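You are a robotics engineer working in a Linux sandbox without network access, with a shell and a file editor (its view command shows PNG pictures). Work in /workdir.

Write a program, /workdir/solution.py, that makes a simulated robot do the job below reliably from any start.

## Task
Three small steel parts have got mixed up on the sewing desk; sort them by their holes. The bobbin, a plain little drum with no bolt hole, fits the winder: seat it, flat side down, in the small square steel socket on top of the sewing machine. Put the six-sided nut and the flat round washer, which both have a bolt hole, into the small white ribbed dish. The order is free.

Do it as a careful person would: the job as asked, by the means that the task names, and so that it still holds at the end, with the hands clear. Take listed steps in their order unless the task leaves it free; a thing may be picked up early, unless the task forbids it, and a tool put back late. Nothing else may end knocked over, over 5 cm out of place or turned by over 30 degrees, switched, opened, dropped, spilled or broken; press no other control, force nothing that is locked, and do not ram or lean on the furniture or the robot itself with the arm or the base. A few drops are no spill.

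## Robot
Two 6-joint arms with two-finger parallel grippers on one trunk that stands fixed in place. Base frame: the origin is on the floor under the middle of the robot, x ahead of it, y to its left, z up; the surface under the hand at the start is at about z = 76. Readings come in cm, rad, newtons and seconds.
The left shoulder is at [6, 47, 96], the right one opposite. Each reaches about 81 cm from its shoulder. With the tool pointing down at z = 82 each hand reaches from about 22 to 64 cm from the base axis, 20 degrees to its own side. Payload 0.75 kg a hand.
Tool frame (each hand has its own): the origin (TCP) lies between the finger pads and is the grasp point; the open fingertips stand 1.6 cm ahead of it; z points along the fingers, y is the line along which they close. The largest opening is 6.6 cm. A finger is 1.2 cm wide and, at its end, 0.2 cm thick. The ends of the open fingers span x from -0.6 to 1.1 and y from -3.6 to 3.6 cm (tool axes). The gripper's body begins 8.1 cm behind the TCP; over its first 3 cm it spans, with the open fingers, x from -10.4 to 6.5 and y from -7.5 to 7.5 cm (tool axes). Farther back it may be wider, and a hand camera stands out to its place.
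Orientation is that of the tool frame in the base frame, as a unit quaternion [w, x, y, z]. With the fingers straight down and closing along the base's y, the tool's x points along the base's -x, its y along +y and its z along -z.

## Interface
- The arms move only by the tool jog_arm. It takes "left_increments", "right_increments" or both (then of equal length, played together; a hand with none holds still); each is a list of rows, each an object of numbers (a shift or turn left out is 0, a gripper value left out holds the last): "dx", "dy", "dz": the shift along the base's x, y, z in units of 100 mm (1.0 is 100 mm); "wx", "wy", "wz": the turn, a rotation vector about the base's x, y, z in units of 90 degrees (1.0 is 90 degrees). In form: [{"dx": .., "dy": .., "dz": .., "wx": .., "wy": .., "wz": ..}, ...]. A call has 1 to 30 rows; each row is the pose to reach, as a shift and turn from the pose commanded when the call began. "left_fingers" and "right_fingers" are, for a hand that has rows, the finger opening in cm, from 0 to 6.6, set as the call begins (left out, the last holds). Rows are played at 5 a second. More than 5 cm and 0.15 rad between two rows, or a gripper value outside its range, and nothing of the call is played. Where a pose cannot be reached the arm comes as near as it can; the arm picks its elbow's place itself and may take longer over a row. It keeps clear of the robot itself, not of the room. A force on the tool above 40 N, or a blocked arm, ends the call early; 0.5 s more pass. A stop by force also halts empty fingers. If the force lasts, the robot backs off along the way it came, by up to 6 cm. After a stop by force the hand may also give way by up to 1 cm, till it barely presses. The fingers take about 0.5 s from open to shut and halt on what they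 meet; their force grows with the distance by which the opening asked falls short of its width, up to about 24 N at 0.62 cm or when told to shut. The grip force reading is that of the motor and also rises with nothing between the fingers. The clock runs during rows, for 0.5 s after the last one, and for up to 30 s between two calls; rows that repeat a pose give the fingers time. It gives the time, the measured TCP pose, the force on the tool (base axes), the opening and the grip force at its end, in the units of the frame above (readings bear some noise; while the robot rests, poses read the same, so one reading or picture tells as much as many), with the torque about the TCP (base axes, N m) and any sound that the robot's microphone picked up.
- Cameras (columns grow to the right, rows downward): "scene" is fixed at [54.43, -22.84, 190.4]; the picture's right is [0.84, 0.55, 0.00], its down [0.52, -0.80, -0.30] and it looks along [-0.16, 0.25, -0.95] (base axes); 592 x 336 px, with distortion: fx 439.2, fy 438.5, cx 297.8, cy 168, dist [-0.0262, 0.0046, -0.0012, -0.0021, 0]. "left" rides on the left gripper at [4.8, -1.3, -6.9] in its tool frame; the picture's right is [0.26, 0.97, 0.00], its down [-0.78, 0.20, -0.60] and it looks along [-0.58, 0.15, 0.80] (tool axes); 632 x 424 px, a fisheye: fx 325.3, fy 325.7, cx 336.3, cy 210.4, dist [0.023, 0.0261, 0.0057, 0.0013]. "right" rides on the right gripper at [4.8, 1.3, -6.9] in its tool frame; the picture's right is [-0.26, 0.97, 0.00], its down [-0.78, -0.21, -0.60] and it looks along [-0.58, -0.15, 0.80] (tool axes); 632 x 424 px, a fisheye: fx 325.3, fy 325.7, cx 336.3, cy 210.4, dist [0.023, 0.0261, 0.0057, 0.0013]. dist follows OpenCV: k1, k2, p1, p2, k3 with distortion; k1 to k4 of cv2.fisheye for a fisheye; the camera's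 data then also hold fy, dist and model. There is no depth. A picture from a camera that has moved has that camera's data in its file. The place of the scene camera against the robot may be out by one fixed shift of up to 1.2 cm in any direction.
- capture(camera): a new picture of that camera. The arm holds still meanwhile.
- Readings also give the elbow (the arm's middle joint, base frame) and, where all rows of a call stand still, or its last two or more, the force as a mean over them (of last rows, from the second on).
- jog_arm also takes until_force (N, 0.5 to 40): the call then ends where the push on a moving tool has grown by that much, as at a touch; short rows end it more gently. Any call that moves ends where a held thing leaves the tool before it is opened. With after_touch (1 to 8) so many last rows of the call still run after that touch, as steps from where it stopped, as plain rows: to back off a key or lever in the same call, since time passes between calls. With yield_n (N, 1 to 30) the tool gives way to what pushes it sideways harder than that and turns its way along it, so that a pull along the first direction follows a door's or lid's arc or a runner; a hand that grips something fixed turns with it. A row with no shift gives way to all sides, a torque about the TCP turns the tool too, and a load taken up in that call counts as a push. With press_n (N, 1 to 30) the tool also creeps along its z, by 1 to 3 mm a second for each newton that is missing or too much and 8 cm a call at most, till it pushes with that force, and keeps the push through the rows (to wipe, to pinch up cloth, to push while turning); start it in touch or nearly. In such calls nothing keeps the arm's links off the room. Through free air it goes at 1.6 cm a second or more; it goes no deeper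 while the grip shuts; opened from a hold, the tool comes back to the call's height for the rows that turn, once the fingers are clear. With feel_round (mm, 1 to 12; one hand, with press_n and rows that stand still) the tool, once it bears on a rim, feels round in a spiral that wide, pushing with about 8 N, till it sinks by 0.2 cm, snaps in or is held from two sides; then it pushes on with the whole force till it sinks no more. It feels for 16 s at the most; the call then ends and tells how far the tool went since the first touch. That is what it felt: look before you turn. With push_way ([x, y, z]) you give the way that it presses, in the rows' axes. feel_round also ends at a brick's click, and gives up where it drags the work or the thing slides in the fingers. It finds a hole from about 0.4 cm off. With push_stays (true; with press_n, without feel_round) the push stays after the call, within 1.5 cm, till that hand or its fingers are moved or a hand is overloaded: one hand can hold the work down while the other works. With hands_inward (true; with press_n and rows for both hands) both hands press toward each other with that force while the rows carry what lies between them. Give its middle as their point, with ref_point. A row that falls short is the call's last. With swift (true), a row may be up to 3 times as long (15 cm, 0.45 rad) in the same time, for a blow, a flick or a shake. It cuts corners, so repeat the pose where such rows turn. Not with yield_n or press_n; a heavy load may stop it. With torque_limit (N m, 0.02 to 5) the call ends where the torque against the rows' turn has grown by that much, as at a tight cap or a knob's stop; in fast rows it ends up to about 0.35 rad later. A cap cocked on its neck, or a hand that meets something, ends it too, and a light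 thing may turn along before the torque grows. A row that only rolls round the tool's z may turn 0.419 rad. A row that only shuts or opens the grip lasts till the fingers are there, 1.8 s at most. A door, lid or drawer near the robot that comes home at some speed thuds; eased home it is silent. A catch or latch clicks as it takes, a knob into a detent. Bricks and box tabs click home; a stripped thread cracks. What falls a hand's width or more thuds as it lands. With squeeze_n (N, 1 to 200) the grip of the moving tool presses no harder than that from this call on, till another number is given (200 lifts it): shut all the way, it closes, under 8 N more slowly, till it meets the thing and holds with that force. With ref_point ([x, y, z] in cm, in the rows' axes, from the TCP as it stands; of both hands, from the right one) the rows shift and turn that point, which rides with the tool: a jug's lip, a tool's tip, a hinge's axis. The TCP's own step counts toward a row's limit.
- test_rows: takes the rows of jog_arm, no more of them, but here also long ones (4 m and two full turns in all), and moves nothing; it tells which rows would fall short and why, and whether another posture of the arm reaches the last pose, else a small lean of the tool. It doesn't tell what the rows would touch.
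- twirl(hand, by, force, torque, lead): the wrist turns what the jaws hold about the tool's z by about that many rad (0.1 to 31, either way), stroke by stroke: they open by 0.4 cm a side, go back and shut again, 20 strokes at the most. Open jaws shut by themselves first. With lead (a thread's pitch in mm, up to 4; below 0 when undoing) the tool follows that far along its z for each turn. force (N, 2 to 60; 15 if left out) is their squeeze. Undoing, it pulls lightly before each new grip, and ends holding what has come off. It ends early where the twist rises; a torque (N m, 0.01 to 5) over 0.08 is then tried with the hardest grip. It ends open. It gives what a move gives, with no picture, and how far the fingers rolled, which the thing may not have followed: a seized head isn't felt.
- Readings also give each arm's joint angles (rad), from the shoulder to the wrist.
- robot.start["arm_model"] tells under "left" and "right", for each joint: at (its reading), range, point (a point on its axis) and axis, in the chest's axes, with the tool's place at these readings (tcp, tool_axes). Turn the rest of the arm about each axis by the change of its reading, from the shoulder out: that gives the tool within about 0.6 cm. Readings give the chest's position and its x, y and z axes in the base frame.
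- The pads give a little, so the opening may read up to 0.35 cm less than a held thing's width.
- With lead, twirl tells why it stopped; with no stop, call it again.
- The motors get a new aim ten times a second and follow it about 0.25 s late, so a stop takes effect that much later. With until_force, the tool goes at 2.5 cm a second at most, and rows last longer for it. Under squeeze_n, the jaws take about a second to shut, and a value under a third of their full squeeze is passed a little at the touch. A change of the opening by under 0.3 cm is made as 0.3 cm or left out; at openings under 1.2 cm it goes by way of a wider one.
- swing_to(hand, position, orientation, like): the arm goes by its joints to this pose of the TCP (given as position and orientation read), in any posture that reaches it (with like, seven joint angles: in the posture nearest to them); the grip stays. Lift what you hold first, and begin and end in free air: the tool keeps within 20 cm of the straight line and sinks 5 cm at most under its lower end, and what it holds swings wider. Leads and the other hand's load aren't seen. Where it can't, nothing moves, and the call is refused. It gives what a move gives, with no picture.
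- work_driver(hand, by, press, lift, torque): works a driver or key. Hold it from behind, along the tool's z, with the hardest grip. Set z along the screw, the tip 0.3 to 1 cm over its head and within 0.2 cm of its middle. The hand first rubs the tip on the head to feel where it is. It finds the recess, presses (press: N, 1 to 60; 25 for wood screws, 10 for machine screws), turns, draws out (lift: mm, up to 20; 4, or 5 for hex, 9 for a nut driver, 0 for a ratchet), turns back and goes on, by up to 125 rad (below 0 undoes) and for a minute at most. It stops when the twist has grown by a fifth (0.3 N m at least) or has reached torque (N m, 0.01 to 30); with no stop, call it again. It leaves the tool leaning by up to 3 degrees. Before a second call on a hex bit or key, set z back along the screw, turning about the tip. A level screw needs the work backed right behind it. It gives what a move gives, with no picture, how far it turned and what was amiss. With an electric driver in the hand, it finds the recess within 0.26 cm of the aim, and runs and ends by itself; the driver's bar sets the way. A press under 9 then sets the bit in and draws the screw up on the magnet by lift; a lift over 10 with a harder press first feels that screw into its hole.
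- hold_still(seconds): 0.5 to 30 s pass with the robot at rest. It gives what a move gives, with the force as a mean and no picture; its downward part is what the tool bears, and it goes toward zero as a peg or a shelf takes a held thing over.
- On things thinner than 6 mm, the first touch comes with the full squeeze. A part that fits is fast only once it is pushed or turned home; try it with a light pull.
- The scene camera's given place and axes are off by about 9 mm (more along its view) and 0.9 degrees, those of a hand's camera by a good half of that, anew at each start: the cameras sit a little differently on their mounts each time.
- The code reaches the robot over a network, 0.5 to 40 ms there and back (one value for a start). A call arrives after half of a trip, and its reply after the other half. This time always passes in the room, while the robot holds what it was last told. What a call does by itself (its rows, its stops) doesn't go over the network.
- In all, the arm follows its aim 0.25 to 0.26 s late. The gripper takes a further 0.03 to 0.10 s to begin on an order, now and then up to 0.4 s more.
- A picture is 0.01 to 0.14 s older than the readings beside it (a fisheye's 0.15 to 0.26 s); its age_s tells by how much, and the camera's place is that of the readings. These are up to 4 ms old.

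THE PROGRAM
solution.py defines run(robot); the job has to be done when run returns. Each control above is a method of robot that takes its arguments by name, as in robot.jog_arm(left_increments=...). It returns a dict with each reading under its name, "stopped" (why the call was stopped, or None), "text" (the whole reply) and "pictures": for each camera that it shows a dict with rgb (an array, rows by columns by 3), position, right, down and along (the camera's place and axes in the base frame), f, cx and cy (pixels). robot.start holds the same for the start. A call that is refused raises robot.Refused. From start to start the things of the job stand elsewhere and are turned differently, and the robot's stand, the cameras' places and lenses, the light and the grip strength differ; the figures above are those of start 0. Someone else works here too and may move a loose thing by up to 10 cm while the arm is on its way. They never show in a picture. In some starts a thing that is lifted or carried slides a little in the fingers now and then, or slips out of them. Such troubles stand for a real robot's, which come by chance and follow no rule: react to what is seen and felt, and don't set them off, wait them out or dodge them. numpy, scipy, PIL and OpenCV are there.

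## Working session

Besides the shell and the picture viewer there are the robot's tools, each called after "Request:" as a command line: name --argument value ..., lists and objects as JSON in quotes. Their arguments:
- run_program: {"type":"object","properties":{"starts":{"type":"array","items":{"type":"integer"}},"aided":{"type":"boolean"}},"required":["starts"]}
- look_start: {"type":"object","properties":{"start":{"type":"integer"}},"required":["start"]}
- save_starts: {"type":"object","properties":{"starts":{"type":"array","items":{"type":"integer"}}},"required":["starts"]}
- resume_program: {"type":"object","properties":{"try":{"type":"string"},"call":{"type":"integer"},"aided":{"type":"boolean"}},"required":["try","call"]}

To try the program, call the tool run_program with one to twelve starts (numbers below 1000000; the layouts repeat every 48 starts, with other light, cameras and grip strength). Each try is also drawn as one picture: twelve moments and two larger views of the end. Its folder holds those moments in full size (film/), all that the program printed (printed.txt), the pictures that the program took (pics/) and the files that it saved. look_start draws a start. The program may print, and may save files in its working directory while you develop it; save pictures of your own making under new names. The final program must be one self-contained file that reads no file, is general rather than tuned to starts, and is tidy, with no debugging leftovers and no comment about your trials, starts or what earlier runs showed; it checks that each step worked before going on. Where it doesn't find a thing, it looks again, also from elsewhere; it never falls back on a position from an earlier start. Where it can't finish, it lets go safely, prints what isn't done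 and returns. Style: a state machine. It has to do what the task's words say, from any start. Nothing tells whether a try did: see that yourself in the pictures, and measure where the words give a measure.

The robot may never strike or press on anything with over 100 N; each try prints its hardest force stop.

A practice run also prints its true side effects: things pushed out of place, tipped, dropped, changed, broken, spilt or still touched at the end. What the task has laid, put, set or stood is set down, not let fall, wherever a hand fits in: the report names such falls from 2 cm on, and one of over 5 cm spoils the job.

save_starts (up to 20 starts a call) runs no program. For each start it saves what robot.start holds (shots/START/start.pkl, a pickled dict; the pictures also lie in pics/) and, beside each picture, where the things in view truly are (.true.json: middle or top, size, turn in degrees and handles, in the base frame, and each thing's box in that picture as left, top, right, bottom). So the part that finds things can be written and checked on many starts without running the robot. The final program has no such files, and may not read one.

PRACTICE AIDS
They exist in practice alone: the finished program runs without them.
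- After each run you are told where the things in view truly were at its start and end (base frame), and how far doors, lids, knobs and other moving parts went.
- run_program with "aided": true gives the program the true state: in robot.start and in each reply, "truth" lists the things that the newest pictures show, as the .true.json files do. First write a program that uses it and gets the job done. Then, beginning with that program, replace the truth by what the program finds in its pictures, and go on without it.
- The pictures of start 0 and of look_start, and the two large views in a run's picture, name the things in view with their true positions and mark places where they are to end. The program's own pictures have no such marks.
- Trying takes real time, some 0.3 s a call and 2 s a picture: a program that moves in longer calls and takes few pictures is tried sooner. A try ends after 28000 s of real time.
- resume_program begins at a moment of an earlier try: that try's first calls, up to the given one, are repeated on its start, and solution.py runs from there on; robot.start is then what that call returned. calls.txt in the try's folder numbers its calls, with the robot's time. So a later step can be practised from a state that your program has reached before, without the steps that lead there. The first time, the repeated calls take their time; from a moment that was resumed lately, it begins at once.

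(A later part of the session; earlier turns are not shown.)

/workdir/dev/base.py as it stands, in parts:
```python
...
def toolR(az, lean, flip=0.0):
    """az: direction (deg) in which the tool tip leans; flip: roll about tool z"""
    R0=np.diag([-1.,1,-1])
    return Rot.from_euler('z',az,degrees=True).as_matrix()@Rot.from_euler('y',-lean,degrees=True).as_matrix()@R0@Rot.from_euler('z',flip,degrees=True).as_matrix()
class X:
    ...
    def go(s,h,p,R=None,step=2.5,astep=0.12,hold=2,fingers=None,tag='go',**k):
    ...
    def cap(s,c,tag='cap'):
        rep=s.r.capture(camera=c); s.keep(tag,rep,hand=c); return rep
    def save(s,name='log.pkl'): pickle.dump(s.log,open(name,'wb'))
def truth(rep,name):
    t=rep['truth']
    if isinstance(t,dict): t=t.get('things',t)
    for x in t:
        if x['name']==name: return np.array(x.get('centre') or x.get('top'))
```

Request:
run_program --starts '[0]' --aided true

```text
start 0: the program ran to its end; ended at 30 s after 24 calls; force stops 0; side effects: none; picture: runs/006_start0/film.png
truly, at the start (base frame, cm): bobbin middle [35.4, 12.0, 76.6], turned -113.0 degrees; bobbin winder seat top [52.2, 8.0, 102.0], turned -90.0 degrees; hex nut middle [35.1, 3.8, 76.4], turned -91.0 degrees; ramekin middle [48.8, -13.0, 78.3], turned 109.0 degrees; flat washer middle [44.1, -2.0, 76.1], turned 94.0 degrees; sewing machine run button middle [48.8, 33.0, 93.0], slid to -0.0 (shut 0.0, open 0.3); thread spool middle [38.0, 50.0, 78.2], turned -90.0 degrees; flat battery middle [38.0, -34.0, 76.7], turned -90.0 degrees; flat battery middle [38.0, -30.0, 76.7], turned -82.0 degrees; battery charger middle [52.0, -45.0, 77.7], turned -90.0 degrees
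truly, at the end (base frame, cm): bobbin middle [35.4, 12.0, 76.6], turned -113.0 degrees; bobbin winder seat top [52.2, 8.0, 102.0], turned -90.0 degrees; hex nut middle [35.1, 3.8, 76.4], turned -91.0 degrees; ramekin middle [48.8, -13.0, 78.3], turned 109.0 degrees; flat washer middle [44.1, -2.0, 76.1], turned 94.0 degrees; sewing machine winder lever middle [55.9, 4.5, 102.7], slid to 0.0 (shut 0.0, open 1.2); sewing machine handwheel middle [54.0, 0.8, 96.0], turned to 0.0 degrees (shut 0.0, open 360.0); sewing machine power switch middle [45.2, 6.0, 79.2], slid to -0.0 (shut 0.0, open 1.2); sewing machine stitch dial middle [47.0, 7.5, 92.0], turned to 0.0 degrees (shut 0.0, open 180.0); sewing machine middle [54.0, 20.0, 91.5], turned -90.0 degrees; sewing machine run button middle [48.8, 33.0, 93.0], slid to -0.0 (shut 0.0, open 0.3); flat battery middle [38.0, -30.0, 76.7], turned -82.0 degrees; flat battery middle [38.0, -34.0, 76.7], turned -90.0 degrees; rubber stamp middle [62.0, -18.0, 79.4], turned -90.0 degrees; sewing machine cord middle [77.7, -1.0, 77.9]; sewing machine plug middle [87.8, -8.0, 90.0], turned -90.0 degrees
truly, parts that move: sewing machine run button slides from 0 (shut) to 3 (open) mm: -0 at the start, -0 to -0 on the way, -0 at the end; sewing machine winder lever slides from 0 (shut) to 12 (open) mm: 0 at the start, 0 to 0 on the way, 0 at the end; sewing machine stitch dial turns from 0 (shut) to 180 (open) degrees: 0 at the start, 0 to 0 on the way, 0 at the end; sewing machine handwheel turns from 0 (shut) to 360 (open) degrees: 0 at the start, 0 to 0 on the way, 0 at the end; sewing machine power switch slides from 0 (shut) to 12 (open) mm: -0 at the start, -0 to -0 on the way, -0 at the end
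ripper_force: 0.0
left_joint angles: [0.698, 0.178, 0.0, 1.035, 0.002, 1.677, 0.003]
left_elbow: [14.61, 39.81, 124.51]
right_position: [30.01, -46.94, 115.7]
right_orientation: [-0.005, -0.003, 1.0, 0.0]
right_force: [-1.0, -1.3, -2.1]
right_mean force: [-1.69, -0.92, -1.43]
right_ft_torque: [0.05, 0.08, 0.02]
right_finger_gap: 6.6
right_gripper_force: 0.1
right_joint angles: [0.002, -0.335, 0.0, 1.588, 0.0, 1.901, -0.003]
right_elbow: [1.71, -47.0, 126.29]
left joints allow a turn about the tool's z of: [2.967, -2.967]
chest position: [0.01, -0.01, 96.01]
chest axes: [[1.0, 0.0, 0.0], [0.0, 1.0, 0.0], [0.0, 0.0, 1.0]]
dict_keys(['stopped', 'text', 'time', 'left_position', 'left_orientation', 'left_force', 'left_mean force', 'left_ft_torque', 'left_finger_gap', 'left_gripper_force', 'left_joint angles', 'left_elbow', 'right_position', 'right_orientation', 'right_force', 'right_mean force', 'right_ft_torque', 'right_finger_gap', 'right_gripper_force', 'right_joint angles', 'right_elbow', "left joints allow a turn about the tool's z of", 'chest position', 'chest axes', 'truth', 'pictures'])
taken
dict_keys(['stopped', 'text', 'taken', 'truth', 'pictures'])
go left t 5.4 cmd [ 46.09  13.16 110.  ] err [-0.24  0.25 -0.48] [0.5 0.3 0.1] F [-17.7, 15.4, -10.0] gap 6.6 0.0 None []
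go left t 7.0 cmd [ 50.67   9.29 108.  ] err [-0.22  0.27 -0.68] [0.7 0.5 0.1] F [-18.8, 15.6, -8.6] gap 6.6 0.1 None []
go left t 8.1 cmd [ 52.2   8.  106.5] err [-0.15  0.21 -0.67] [0.6 0.4 0.2] F [-21.8, 18.5, -11.1] gap 6.6 0.1 None []
go left t 10.7 cmd [ 39.97  18.32 116.  ] err [ 0.56 -0.49 -1.28] [ 0.9  0.7 -0.1] F [17.2, -13.4, 11.8] gap 6.6 0.2 None []
go left t 14.1 cmd [ 39.97  18.32 116.  ] err [ 0.22 -0.37 -1.27] [ 0.9  1.9 -0.3] F [-0.5, -1.3, -4.8] gap 6.6 0.0 None []
go left t 17.6 cmd [ 39.97  18.32 116.  ] err [ 0.13 -0.12 -0.84] [1.4 1.9 0.2] F [-10.6, 7.9, -13.8] gap 6.6 0.1 None []
go left t 19.7 cmd [ 49.91   9.94 112.  ] err [-0.12  0.13 -0.11] [ 1.   1.4 -0.1] F [-3.6, 3.4, 1.6] gap 6.6 0.1 None []
go left t 21.1 cmd [ 52.2   8.  108. ] err [-0.05  0.19 -0.62] [1.1 1.2 0.1] F [-19.1, 16.6, -10.1] gap 6.6 0.1 None []
go right t 25.1 cmd [ 36. -12. 112.] err [-0.18 -0.28 -0.49] [-0.4  0.7 -0.7] F [-9.6, -12.2, -9.0] gap 6.6 0.0 None []
go right t 27.7 cmd [34. -5. 95.] err [-0.09 -0.35 -0.45] [-0.2 -0.1 -0.1] F [-16.1, -23.5, -5.8] gap 6.6 0.0 None []
go right t 29.6 cmd [32. -2. 85.] err [-0.05 -0.21 -0.13] [ 0.2  0.2 -0.3] F [3.6, 5.1, 5.3] gap 6.6 0.0 None []
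```

```bash
cd /workdir; ls -R runs/006_start0 | head -80; cat runs/006_start0/calls.txt | cut -c1-200; head -c 3000 runs/006_start0/printed.txt
```

```text
runs/006_start0:
calls.txt
film
film.png
log.pkl
pics
printed.txt
solution.py

runs/006_start0/film:
00_0s.png
01_5s.png
02_5s.png
03_8s.png
04_14s.png
05_14s.png
06_20s.png
07_20s.png
08_25s.png
09_25s.png
10_25s.png
11_30s.png

runs/006_start0/pics:
000_left.json
000_left.png
000_right.json
000_right.png
000_scene.json
000_scene.png
002_left.json
002_left.png
005_left.json
005_left.png
007_left.json
007_left.png
009_left.json
009_left.png
010_scene.json
010_scene.png
015_left.json
015_left.png
018_left.json
018_left.png
020_left.json
020_left.png
023_right.json
023_right.png
024_scene.json
024_scene.png
026_right.json
026_right.png
028_right.json
028_right.png
1 3.6 s jog_arm
2 3.7 s capture
3 5.4 s jog_arm
4 5.4 s capture
5 7.0 s jog_arm
6 7.0 s capture
7 8.1 s jog_arm
8 8.2 s capture
9 8.2 s capture
10 10.7 s jog_arm
11 14.1 s jog_arm
12 17.6 s jog_arm
13 17.6 s capture
14 19.7 s jog_arm
15 19.8 s capture
16 21.1 s jog_arm
17 21.1 s capture
18 25.1 s jog_arm
19 25.1 s capture
20 25.1 s capture
21 27.7 s jog_arm
22 27.7 s capture
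23 29.6 s jog_arm
24 29.6 s capture
<class 'list'> [{'name': 'bobbin', 'centre': [35.4, 12.0, 76.6], 'size': [2.1, 2.0, 1.2], 'yaw': -113.0, 'tilt': 0, 'foot_top_z': [76.0, 77.2]}, {'name': 'bobbin winder seat', 'top': [52.2, 8.0, 102.0], 'size': [2.6, 2.6], 'yaw': -90.0}, {'name': 'hex nut', 'centre': [35.1, 3.8, 76.4], 'size': [2.0, 1.7, 0.8], 'ya
go left t 3.6 cmd [ 39.97  18.32 116.  ] err [-0.11  0.22 -0.34] [0.1 0.5 0.3] F [-9.5, 9.6, -9.0] gap 6.6 0.0 None []
time: 3.6
left_position: [39.86, 18.54, 115.66]
left_orientation: [0.118, 0.338, 0.933, -0.045]
left_force: [-9.5, 9.6, -9.0]
left_mean force: [-13.39, 12.17, -13.12]
left_ft_torque: [0.04, 0.18, 0.01]
left_finger_gap: 6.6
left_gripper_force: 0.0
left_joint angles: [0.698, 0.178, 0.0, 1.035, 0.002, 1.677, 0.003]
left_elbow: [14.61, 39.81, 124.51]
right_position: [30.01, -46.94, 115.7]
right_orientation: [-0.005, -0.003, 1.0, 0.0]
right_force: [-1.0, -1.3, -2.1]
right_mean force: [-1.69, -0.92, -1.43]
right_ft_torque: [0.05, 0.08, 0.02]
right_finger_gap: 6.6
right_gripper_force: 0.1
right_joint angles: [0.002, -0.335, 0.0, 1.588, 0.0, 1.901, -0.003]
right_elbow: [1.71, -47.0, 126.29]
left joints allow a turn about the tool's z of: [2.967, -2.967]
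chest position: [0.01, -0.01, 96.01]
chest axes: [[1.0, 0.0, 0.0], [0.0, 1.0, 0.0], [0.0, 0.0, 1.0]]
dict_keys(['stopped', 'text', 'time', 'left_position', 'left_orientation', 'left_force', 'left_mean force', 'left_ft_torque', 'left_finger_gap', 'left_gripper_force', 'left_joint angles', 'left_elbow', 'right_position', 'right_orientation', 'right_force', 'right_mean force', 'right_ft_torque', 'right_finger_gap', 'right_gripper_force', 'right_joint angles', 'right_elbow', "left joints allow a turn about the tool's z of", 'chest position', 'chest axes', 'truth', 'pictures'])
taken
dict_keys(['stopped', 'text', 'taken', 'truth', 'pictures'])
go left t 5.4 cmd [ 46.09  13.16 110.  ] err [-0.24  0.25 -0.48] [0.5 0.3 0.1] F [-17.7, 15.4, -10.0] gap 6.6 0.0 None []
go left t 7.0 cmd [ 50.67   9.29 108.  ] err [-0.22  0.27 -0.68] [0.7 0.5 0.1] F [-18.8, 15.6, -8.6] gap 6.6 0.1 None []
go left t 8.1 cmd [ 52.2   8.  106.5] err [-0.15  0.21 -0.67] [0.6 0.4 0.2] F [-21.8, 18.5, -11.1] gap 6.6 0.1 None []
go left t 10.7 cmd [ 39.97  18.32 116.  ] err [ 0.56 -0.49 -1.28] [ 0.9  0.7 -0.1] F [17.2, -13.4, 11.8] gap 6.6 0.2 None []
go left t 14.1 cmd [ 39.97  18.32 116.  ] err [ 0.22 -0.37 -1.27] [ 0.9  1.9 -0.3] F [-0.5, -1.3, -4.8] gap 6.6 0.0 None []
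go left t 17.6 cmd [ 39.97  18.32 116.  ] err [ 0.13 -0.12 -0.84] [1.4 1.9 0.2] F [-10.6, 7.9, -13.8] gap 6.6 0.1 None []
go left t 19.7 cmd [ 49.91   9.94 112.  ] err [-0.12  0.13 -0.11] [ 1.   1.4 -0.1] F [-3.6, 3.4, 1.6] gap 6.6 0.1 None []
go left t 21.1 cmd [ 52.2   8.  108. ] err [-0.05  0.19 -0.62] [1.1 1.2 0.1] F [-19.1, 16.6, -10.1] gap 6.6 0.1 None []
go right t 25.1 cmd [ 36. -12. 112.] err [-0.18 -0.28 -0.49] [-0.4  0.7 -0.7] F [-9.6, -12.2, -9.0] gap 6.6 0.0 None []
go right t 27.7 cmd [34. -5. 95.] err [-0.09 -0.35 -0.45] [-0.2 -0.
```

View /workdir/runs/006_start0/film.png

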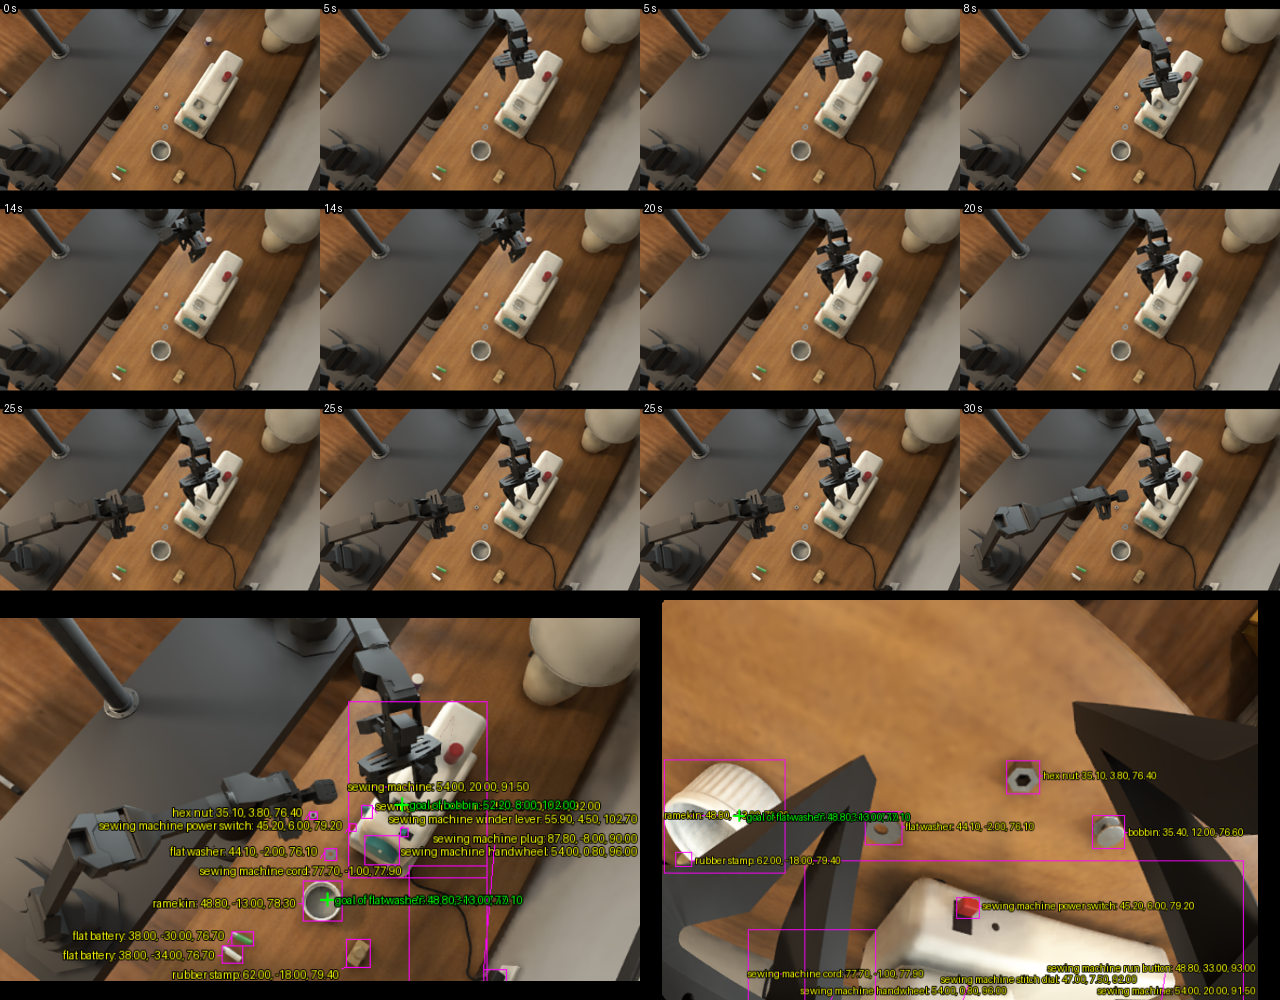

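```bash
cd /workdir; cat > dev/mont.py <<'E'
import cv2,numpy as np,sys
def mont(files,out,cols=3,scale=1.0,labels=None):
    ims=[cv2.imread(f) if isinstance(f,str) else f for f in files]
    H=max(i.shape[0] for i in ims);W=max(i.shape[1] for i in ims)
    o=[]
    for k,i in enumerate(ims):
        c=np.zeros((H,W,3),np.uint8);c[:i.shape[0],:i.shape[1]]=i
        t=labels[k] if labels else (files[k].split('/')[-1] if isinstance(files[k],str) else str(k))
        cv2.putText(c,str(t),(3,13),0,0.45,(0,255,255),1);o.append(c)
    while len(o)%cols:o.append(np.zeros((H,W,3),np.uint8))
    m=np.vstack([np.hstack(o[i:i+cols]) for i in range(0,len(o),cols)])
    if scale!=1:m=cv2.resize(m,None,fx=scale,fy=scale,interpolation=cv2.INTER_CUBIC if scale>1 else cv2.INTER_AREA)
    cv2.imwrite(out,m)
if __name__=='__main__': mont(sys.argv[3:],sys.argv[1],int(sys.argv[2]))
E
cd runs/006_start0/pics; python3 /workdir/dev/mont.py /workdir/pics/m0.png 3 002_left.png 005_left.png 007_left.png 009_left.png 015_left.png 018_left.png 020_left.png 023_right.png 026_right.png
```

```text
(no output)
```

View /workdir/pics/m0.png

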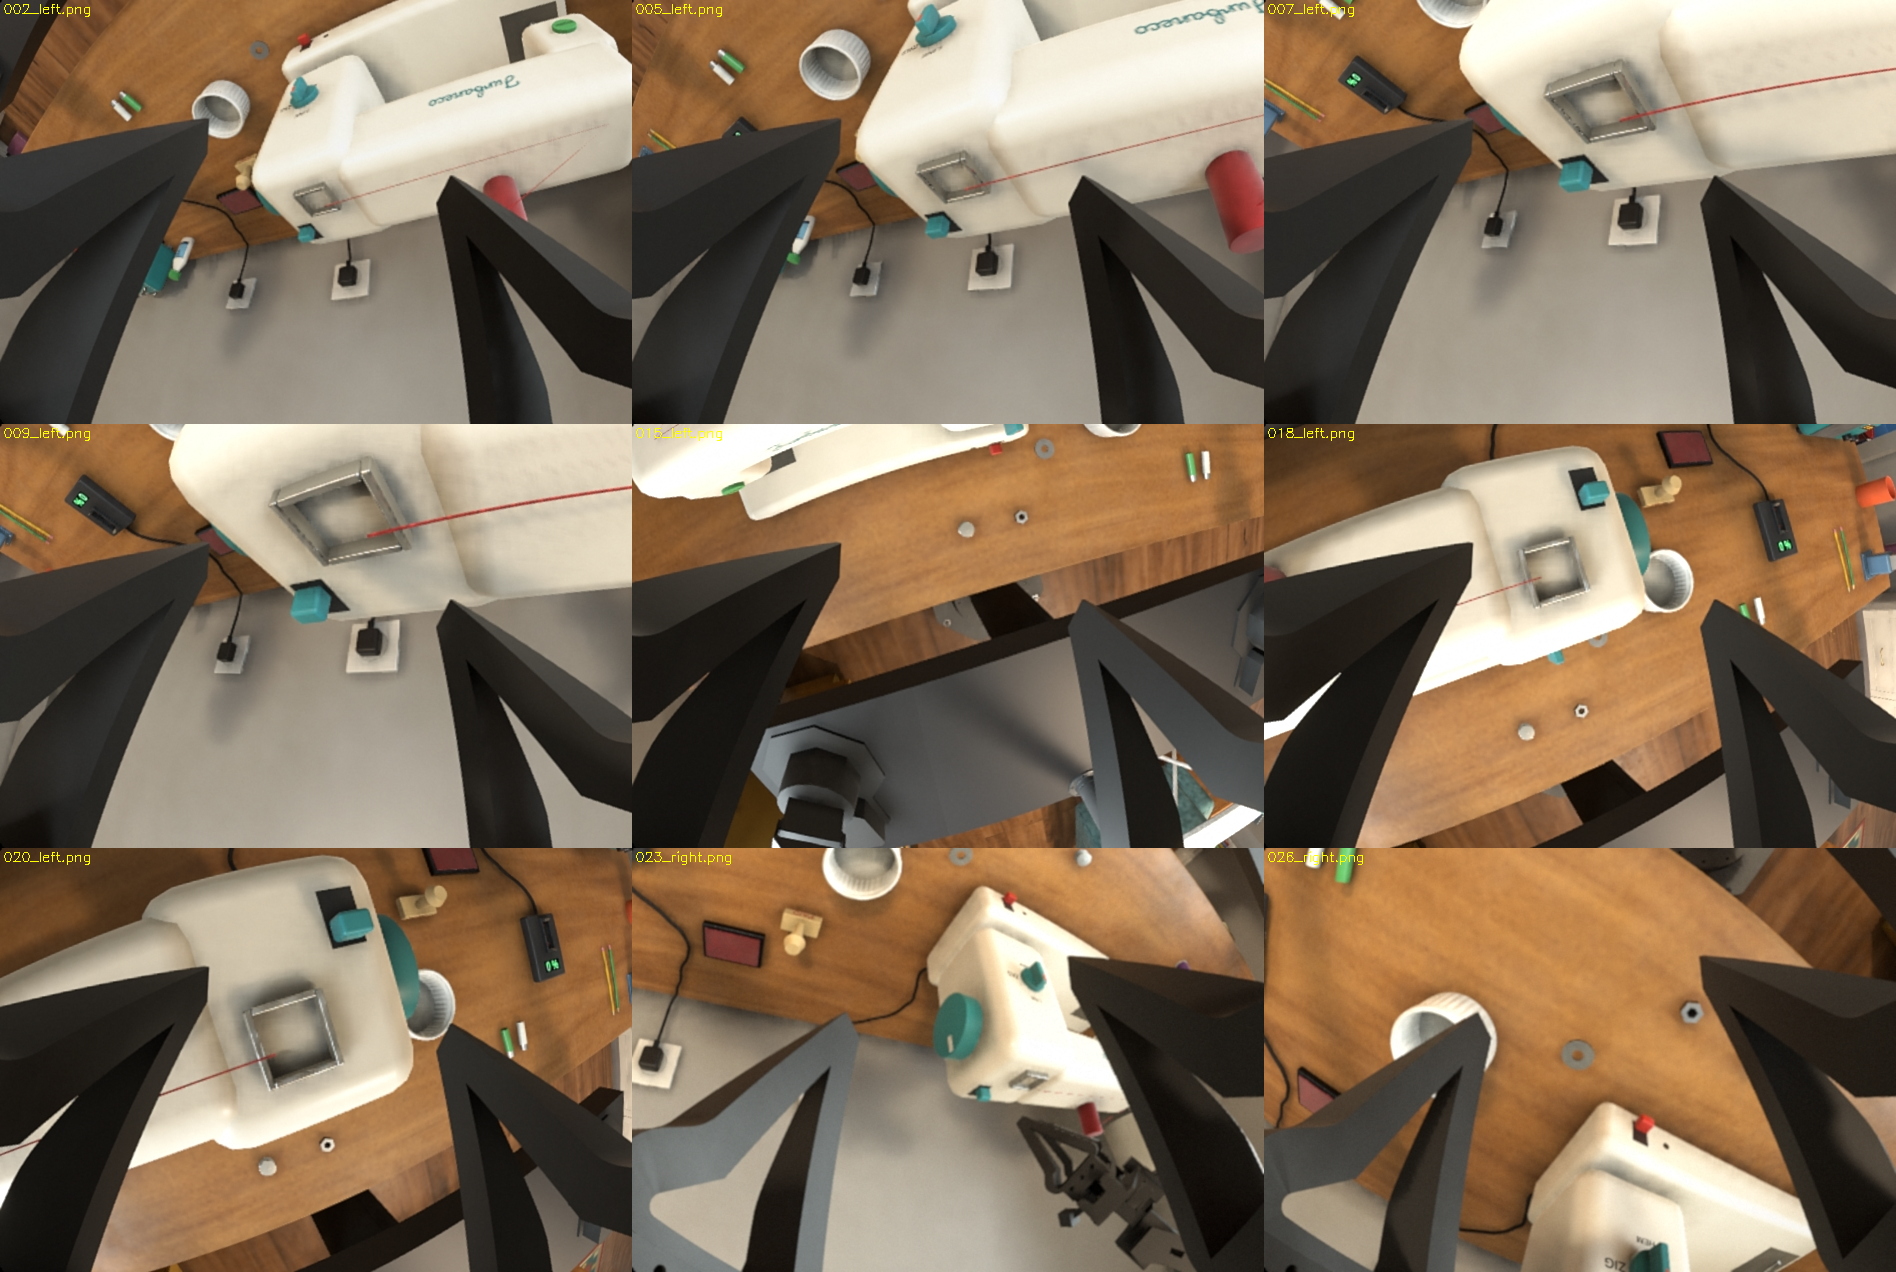

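```bash
cd /workdir; python3 -c "
import sys;sys.path.insert(0,'dev')
from mont import *
d='runs/006_start0/pics/'
def c(f,x,y,r,S=600):
    i=cv2.imread(d+f);return cv2.resize(cv2.getRectSubPix(i,(2*r,2*r),(x,y)),(S,S),interpolation=cv2.INTER_CUBIC)
mont([c('009_left.png',340,90,90),c('020_left.png',292,190,75),c('007_left.png',335,100,75),c('028_right.png',475,246,30),c('028_right.png',383,188,30),c('028_right.png',236,242,30)],'pics/m0.png')
"
```

```text
(no output)
```

View /workdir/pics/m0.png

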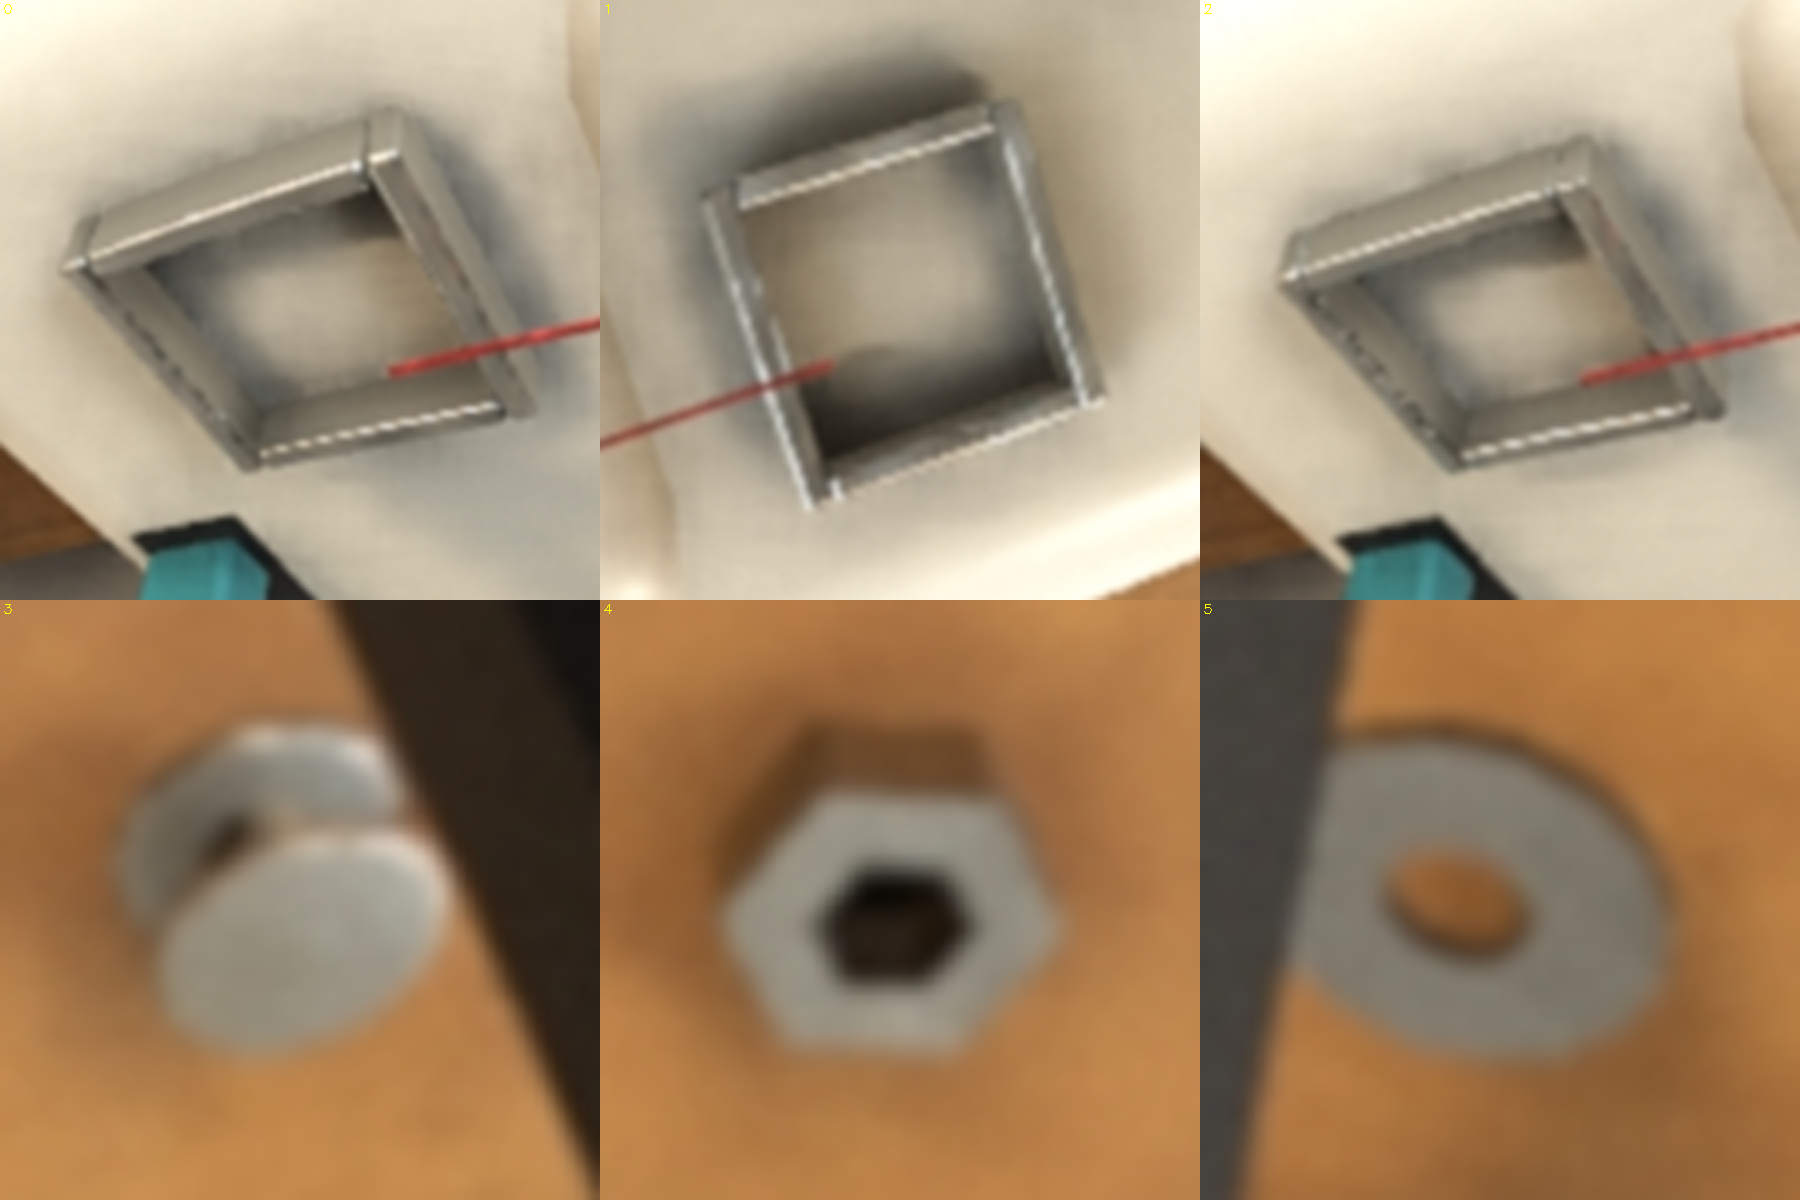

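```bash
cd /workdir; cat > dev/cam.py <<'E'
import numpy as np,cv2,pickle
from scipy.spatial.transform import Rotation as Rot
np.set_printoptions(precision=3,suppress=True,linewidth=200)
def qmat(q): return Rot.from_quat([q[1],q[2],q[3],q[0]]).as_matrix()
class Cam:
    def __init__(s,p):
        s.rgb=p['rgb'];s.p=np.array(p['position'],float)
        M=np.c_[p['right'],p['down'],p['along']];U,_,V=np.linalg.svd(M);s.R=U@V
        s.f=np.array([p['f'],p['fy']]);s.c=np.array([p['cx'],p['cy']]);s.k=np.array(p['dist']);s.fish=p['model']=='fisheye'
    def pc(s,Q):
        Q=np.atleast_2d(Q)
        if s.fish:
            r=np.hypot(Q[:,0],Q[:,1])+1e-12;t=np.arctan2(r,Q[:,2]);t2=t*t;k=s.k
            return Q[:,:2]*(t*(1+t2*(k[0]+t2*(k[1]+t2*(k[2]+t2*k[3]))))/r)[:,None]*s.f+s.c
        x,y=Q[:,0]/Q[:,2],Q[:,1]/Q[:,2];r2=x*x+y*y;k=s.k;g=1+r2*(k[0]+r2*(k[1]+r2*k[4]))
        return np.c_[x*g+2*k[2]*x*y+k[3]*(r2+2*x*x),y*g+k[2]*(r2+2*y*y)+2*k[3]*x*y]*s.f+s.c
    def proj(s,P): return s.pc((np.atleast_2d(P)-s.p)@s.R)
    def rayc(s,uv):
        uv=np.atleast_2d(np.array(uv,float));m=(uv-s.c)/s.f
        if s.fish:
            td=np.linalg.norm(m,axis=1)+1e-12;t=td.copy();k=s.k
            for _ in range(12):
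                t2=t*t;t=td/(1+t2*(k[0]+t2*(k[1]+t2*(k[2]+t2*k[3]))))
            return np.c_[m/td[:,None]*np.sin(t)[:,None],np.cos(t)]
        x=m.copy()
        for _ in range(6): x=x+m-(s.pc(np.c_[x,np.ones(len(x))])-s.c)/s.f
        d=np.c_[x,np.ones(len(x))];return d/np.linalg.norm(d,axis=1)[:,None]
    def ray(s,uv): return s.rayc(uv)@s.R.T
    def onz(s,uv,z):
        d=s.ray(uv);return s.p+d*((z-s.p[2])/d[:,2])[:,None]
def circle(c,r,n=40):
    a=np.linspace(0,2*np.pi,n,endpoint=False);return np.array(c)+np.c_[r*np.cos(a),r*np.sin(a),0*a]
def poly(img,uv,col,closed=True,S=1):
    if np.abs(uv).max()<5000: cv2.polylines(img,[np.int32(((uv+.5)*S-.5)*16)],closed,col,1,cv2.LINE_AA,4)
E
cat > dev/ov.py <<'E'
import sys;sys.path.insert(0,'dev')
from cam import *;from mont import mont
L=pickle.load(open('runs/006_start0/log.pkl','rb'))
print(L[2]['truth'][:2], L[2]['taken'])
T={}
for r in L:
    for t in r.get('truth',[]): T[t['name']]=t
print(T.keys())
ims=[]
for r in L[1:]:
    for n,p in r.get('pictures',{}).items():
        if n=='scene':continue
        c=Cam(p);im=c.rgb[:,:,::-1].copy()
        for nm,rad,dz in(('bobbin',1.05,.6),('hex nut',1,.4),('flat washer',1.5,.1),('ramekin',4.5,2.3)):
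            poly(im,c.proj(circle(np.array(T[nm]['centre'])+[0,0,dz],rad)),(0,255,0))
        S=np.array(T['bobbin winder seat']['top']);poly(im,c.proj(S+1.3*np.array([[1,1,0],[1,-1,0],[-1,-1,0],[-1,1,0]])),(0,255,0))
        ims.append(im)
mont([ims[i] for i in (0,2,3,4,5,6,7,8,9)],'pics/m0.png')
E
python3 dev/ov.py
```

```text
[{'name': 'bobbin', 'centre': [35.4, 12.0, 76.6], 'size': [2.1, 2.0, 1.2], 'yaw': -113.0, 'tilt': 0, 'foot_top_z': [76.0, 77.2]}, {'name': 'bobbin winder seat', 'top': [52.2, 8.0, 102.0], 'size': [2.6, 2.6], 'yaw': -90.0}] 
dict_keys(['bobbin', 'bobbin winder seat', 'hex nut', 'ramekin', 'flat washer', 'sewing machine run button', 'thread spool', 'flat battery', 'battery charger', 'sewing machine winder lever', 'sewing machine stitch dial', 'sewing machine handwheel', 'sewing machine', 'sewing machine power switch', 'sewing machine cord', 'rubber stamp', 'sewing machine plug'])
```

View /workdir/pics/m0.png

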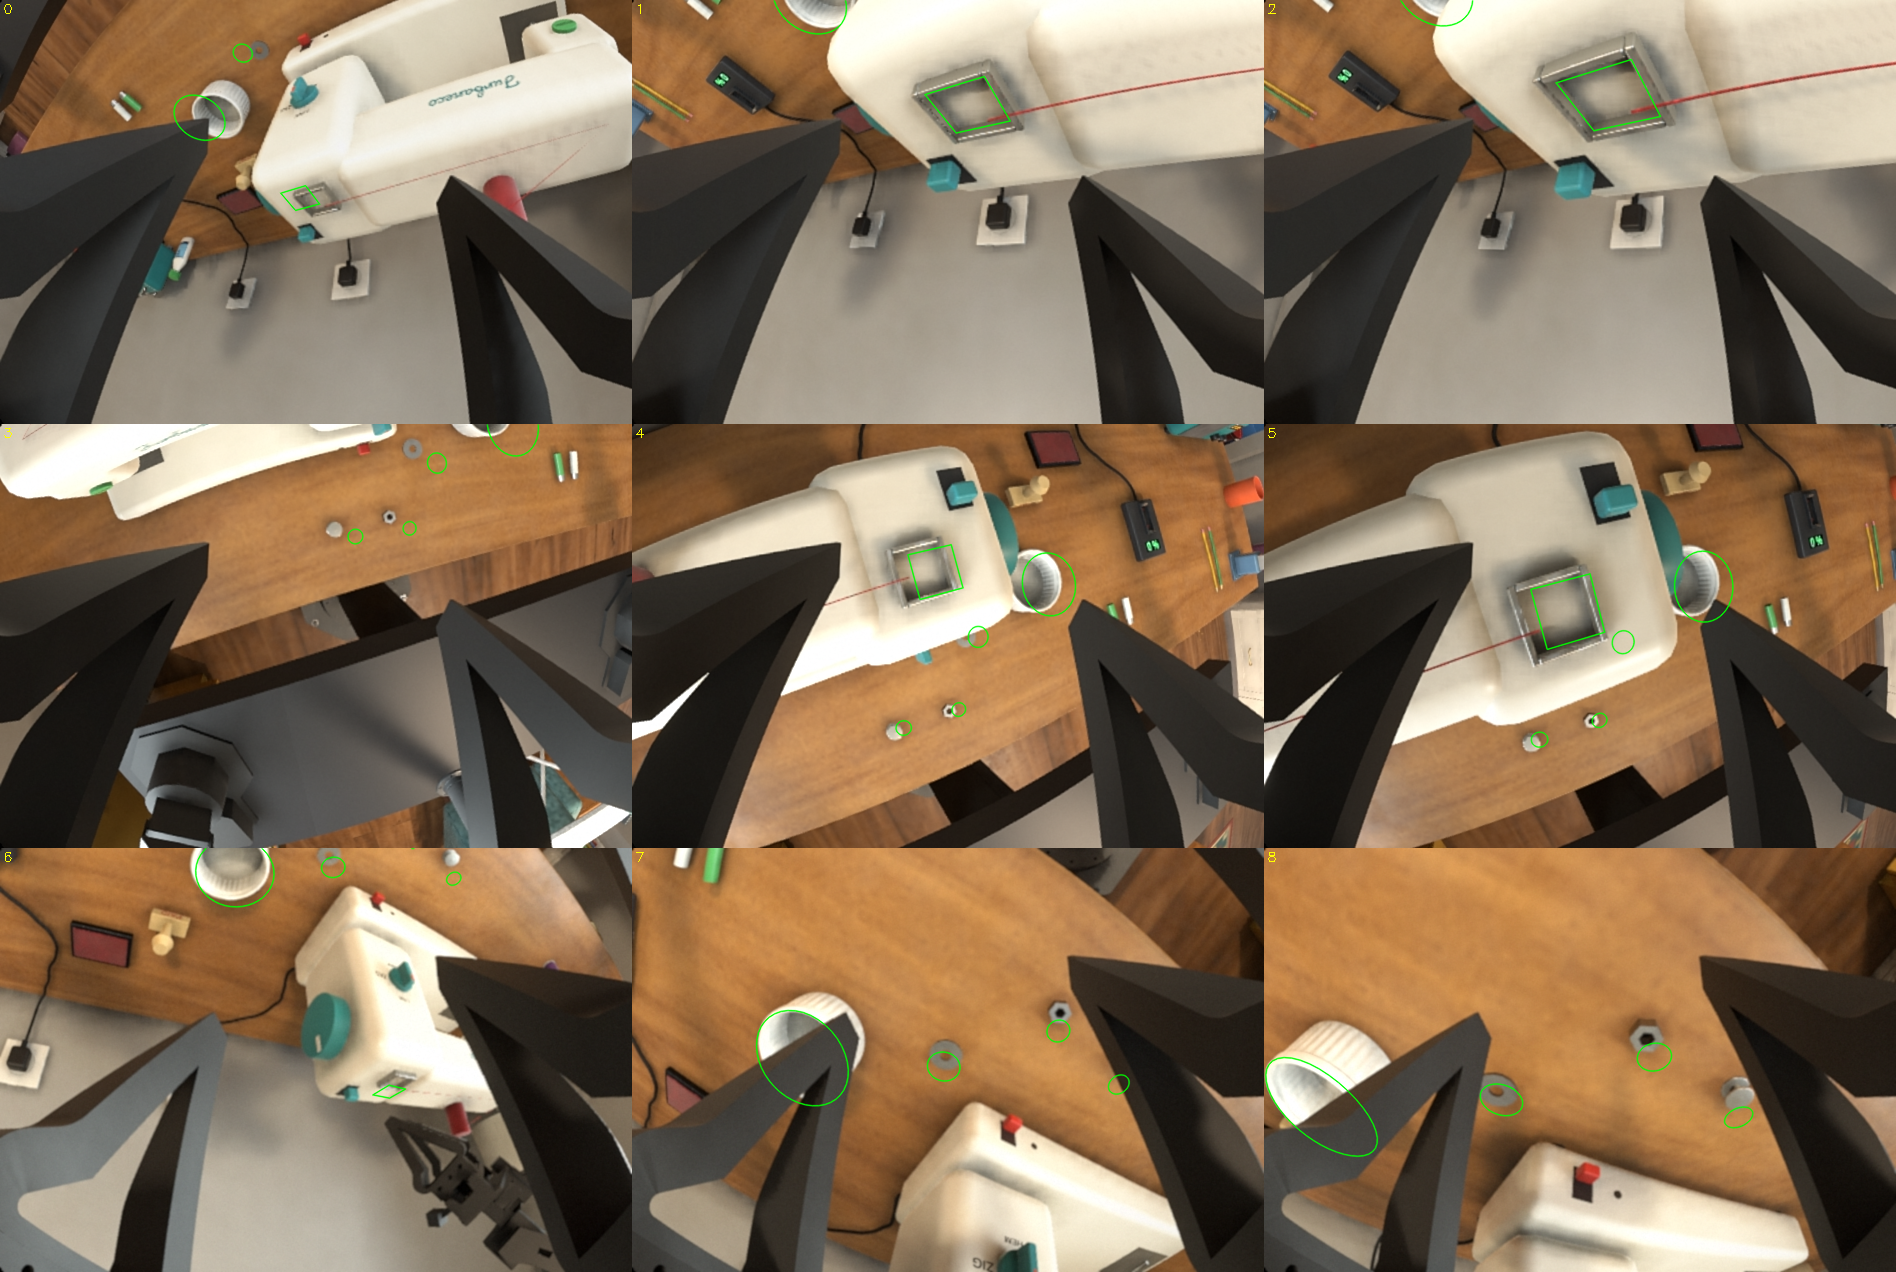

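```bash
cd /workdir; cat dev/base.py > solution.py; cat >> solution.py <<'E'
def run(robot):
    x=X(robot)
    S=truth(robot.start,'bobbin winder seat'); o=S-[52.2,8,102]
    def P(h,p,dz,lean,flip=0,daz=0):
        p=np.array(p,float)+o; sy=47 if h=='left' else -47
        az=np.degrees(np.arctan2(p[1]-sy,p[0]-6))
        x.go(h,p,toolR(az+daz,lean,flip),hold=3); x.cap(h)
    for p,lean,flip,daz in [((36,-25,110),-10,0,0),((36,-15,105),-15,0,0),((36,-15,98),-15,0,0),((36,-15,92),-15,0,0),((36,-15,98),-15,0,0),((36,-15,105),-15,0,0),
        ((36,-15,98),0,0,0),((36,-15,98),15,0,0),((36,-15,98),0,0,0),((36,-15,98),0,-40,0),((36,-15,98),0,0,0),((36,-15,98),0,40,0),((36,-15,98),0,80,0),((36,-15,98),0,120,0),((36,-15,98),0,160,0),
        ((36,-15,98),20,160,0),((36,-15,98),0,80,0),((36,-15,98),0,0,0),((36,-15,98),15,-90,90),((36,-15,98),0,0,0),((36,-15,98),15,90,-90),((36,-15,98),0,0,0),
        ((34,-15,98),0,0,0),((36,-15,98),0,0,0),((36,-13,98),0,0,0),((36,-15,98),0,0,0),((36,-17,98),0,0,0),((36,-15,98),0,0,0),
        ((30,-5,92),0,0,0),((32,-3,86),0,0,0),((33,0,82),10,0,0),((30,-5,92),0,0,0),((30,-25,90),0,0,0),((30,-35,90),-10,0,0),((40,-35,95),-10,0,0),((30,-47,112),0,0,0)]:
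        P('right',p,0,lean,flip,daz)
    for p,lean,flip,daz in [((34,30,112),-10,0,0),((33,20,105),-10,0,0),((33,20,95),-10,0,0),((32,18,88),-10,0,0),((32,15,84),0,0,0),((32,15,84),25,0,0),((32,15,95),0,0,0),((32,15,95),0,60,0),((32,15,95),0,120,0),((32,15,100),20,160,0),
        ((40,15,114),20,160,0),((48,11,112),35,165,0),((52,8,108),35,165,0),((40,15,114),20,160,0),((40,15,114),20,80,0),((40,15,114),10,0,0),((46,12,110),15,0,0),((50,9,108),25,0,0),((52,8,107),30,0,0),((40,15,114),10,0,0)]:
        P('left',p,0,lean,flip,daz)
    x.save()
E
```

```text
(no output)
```

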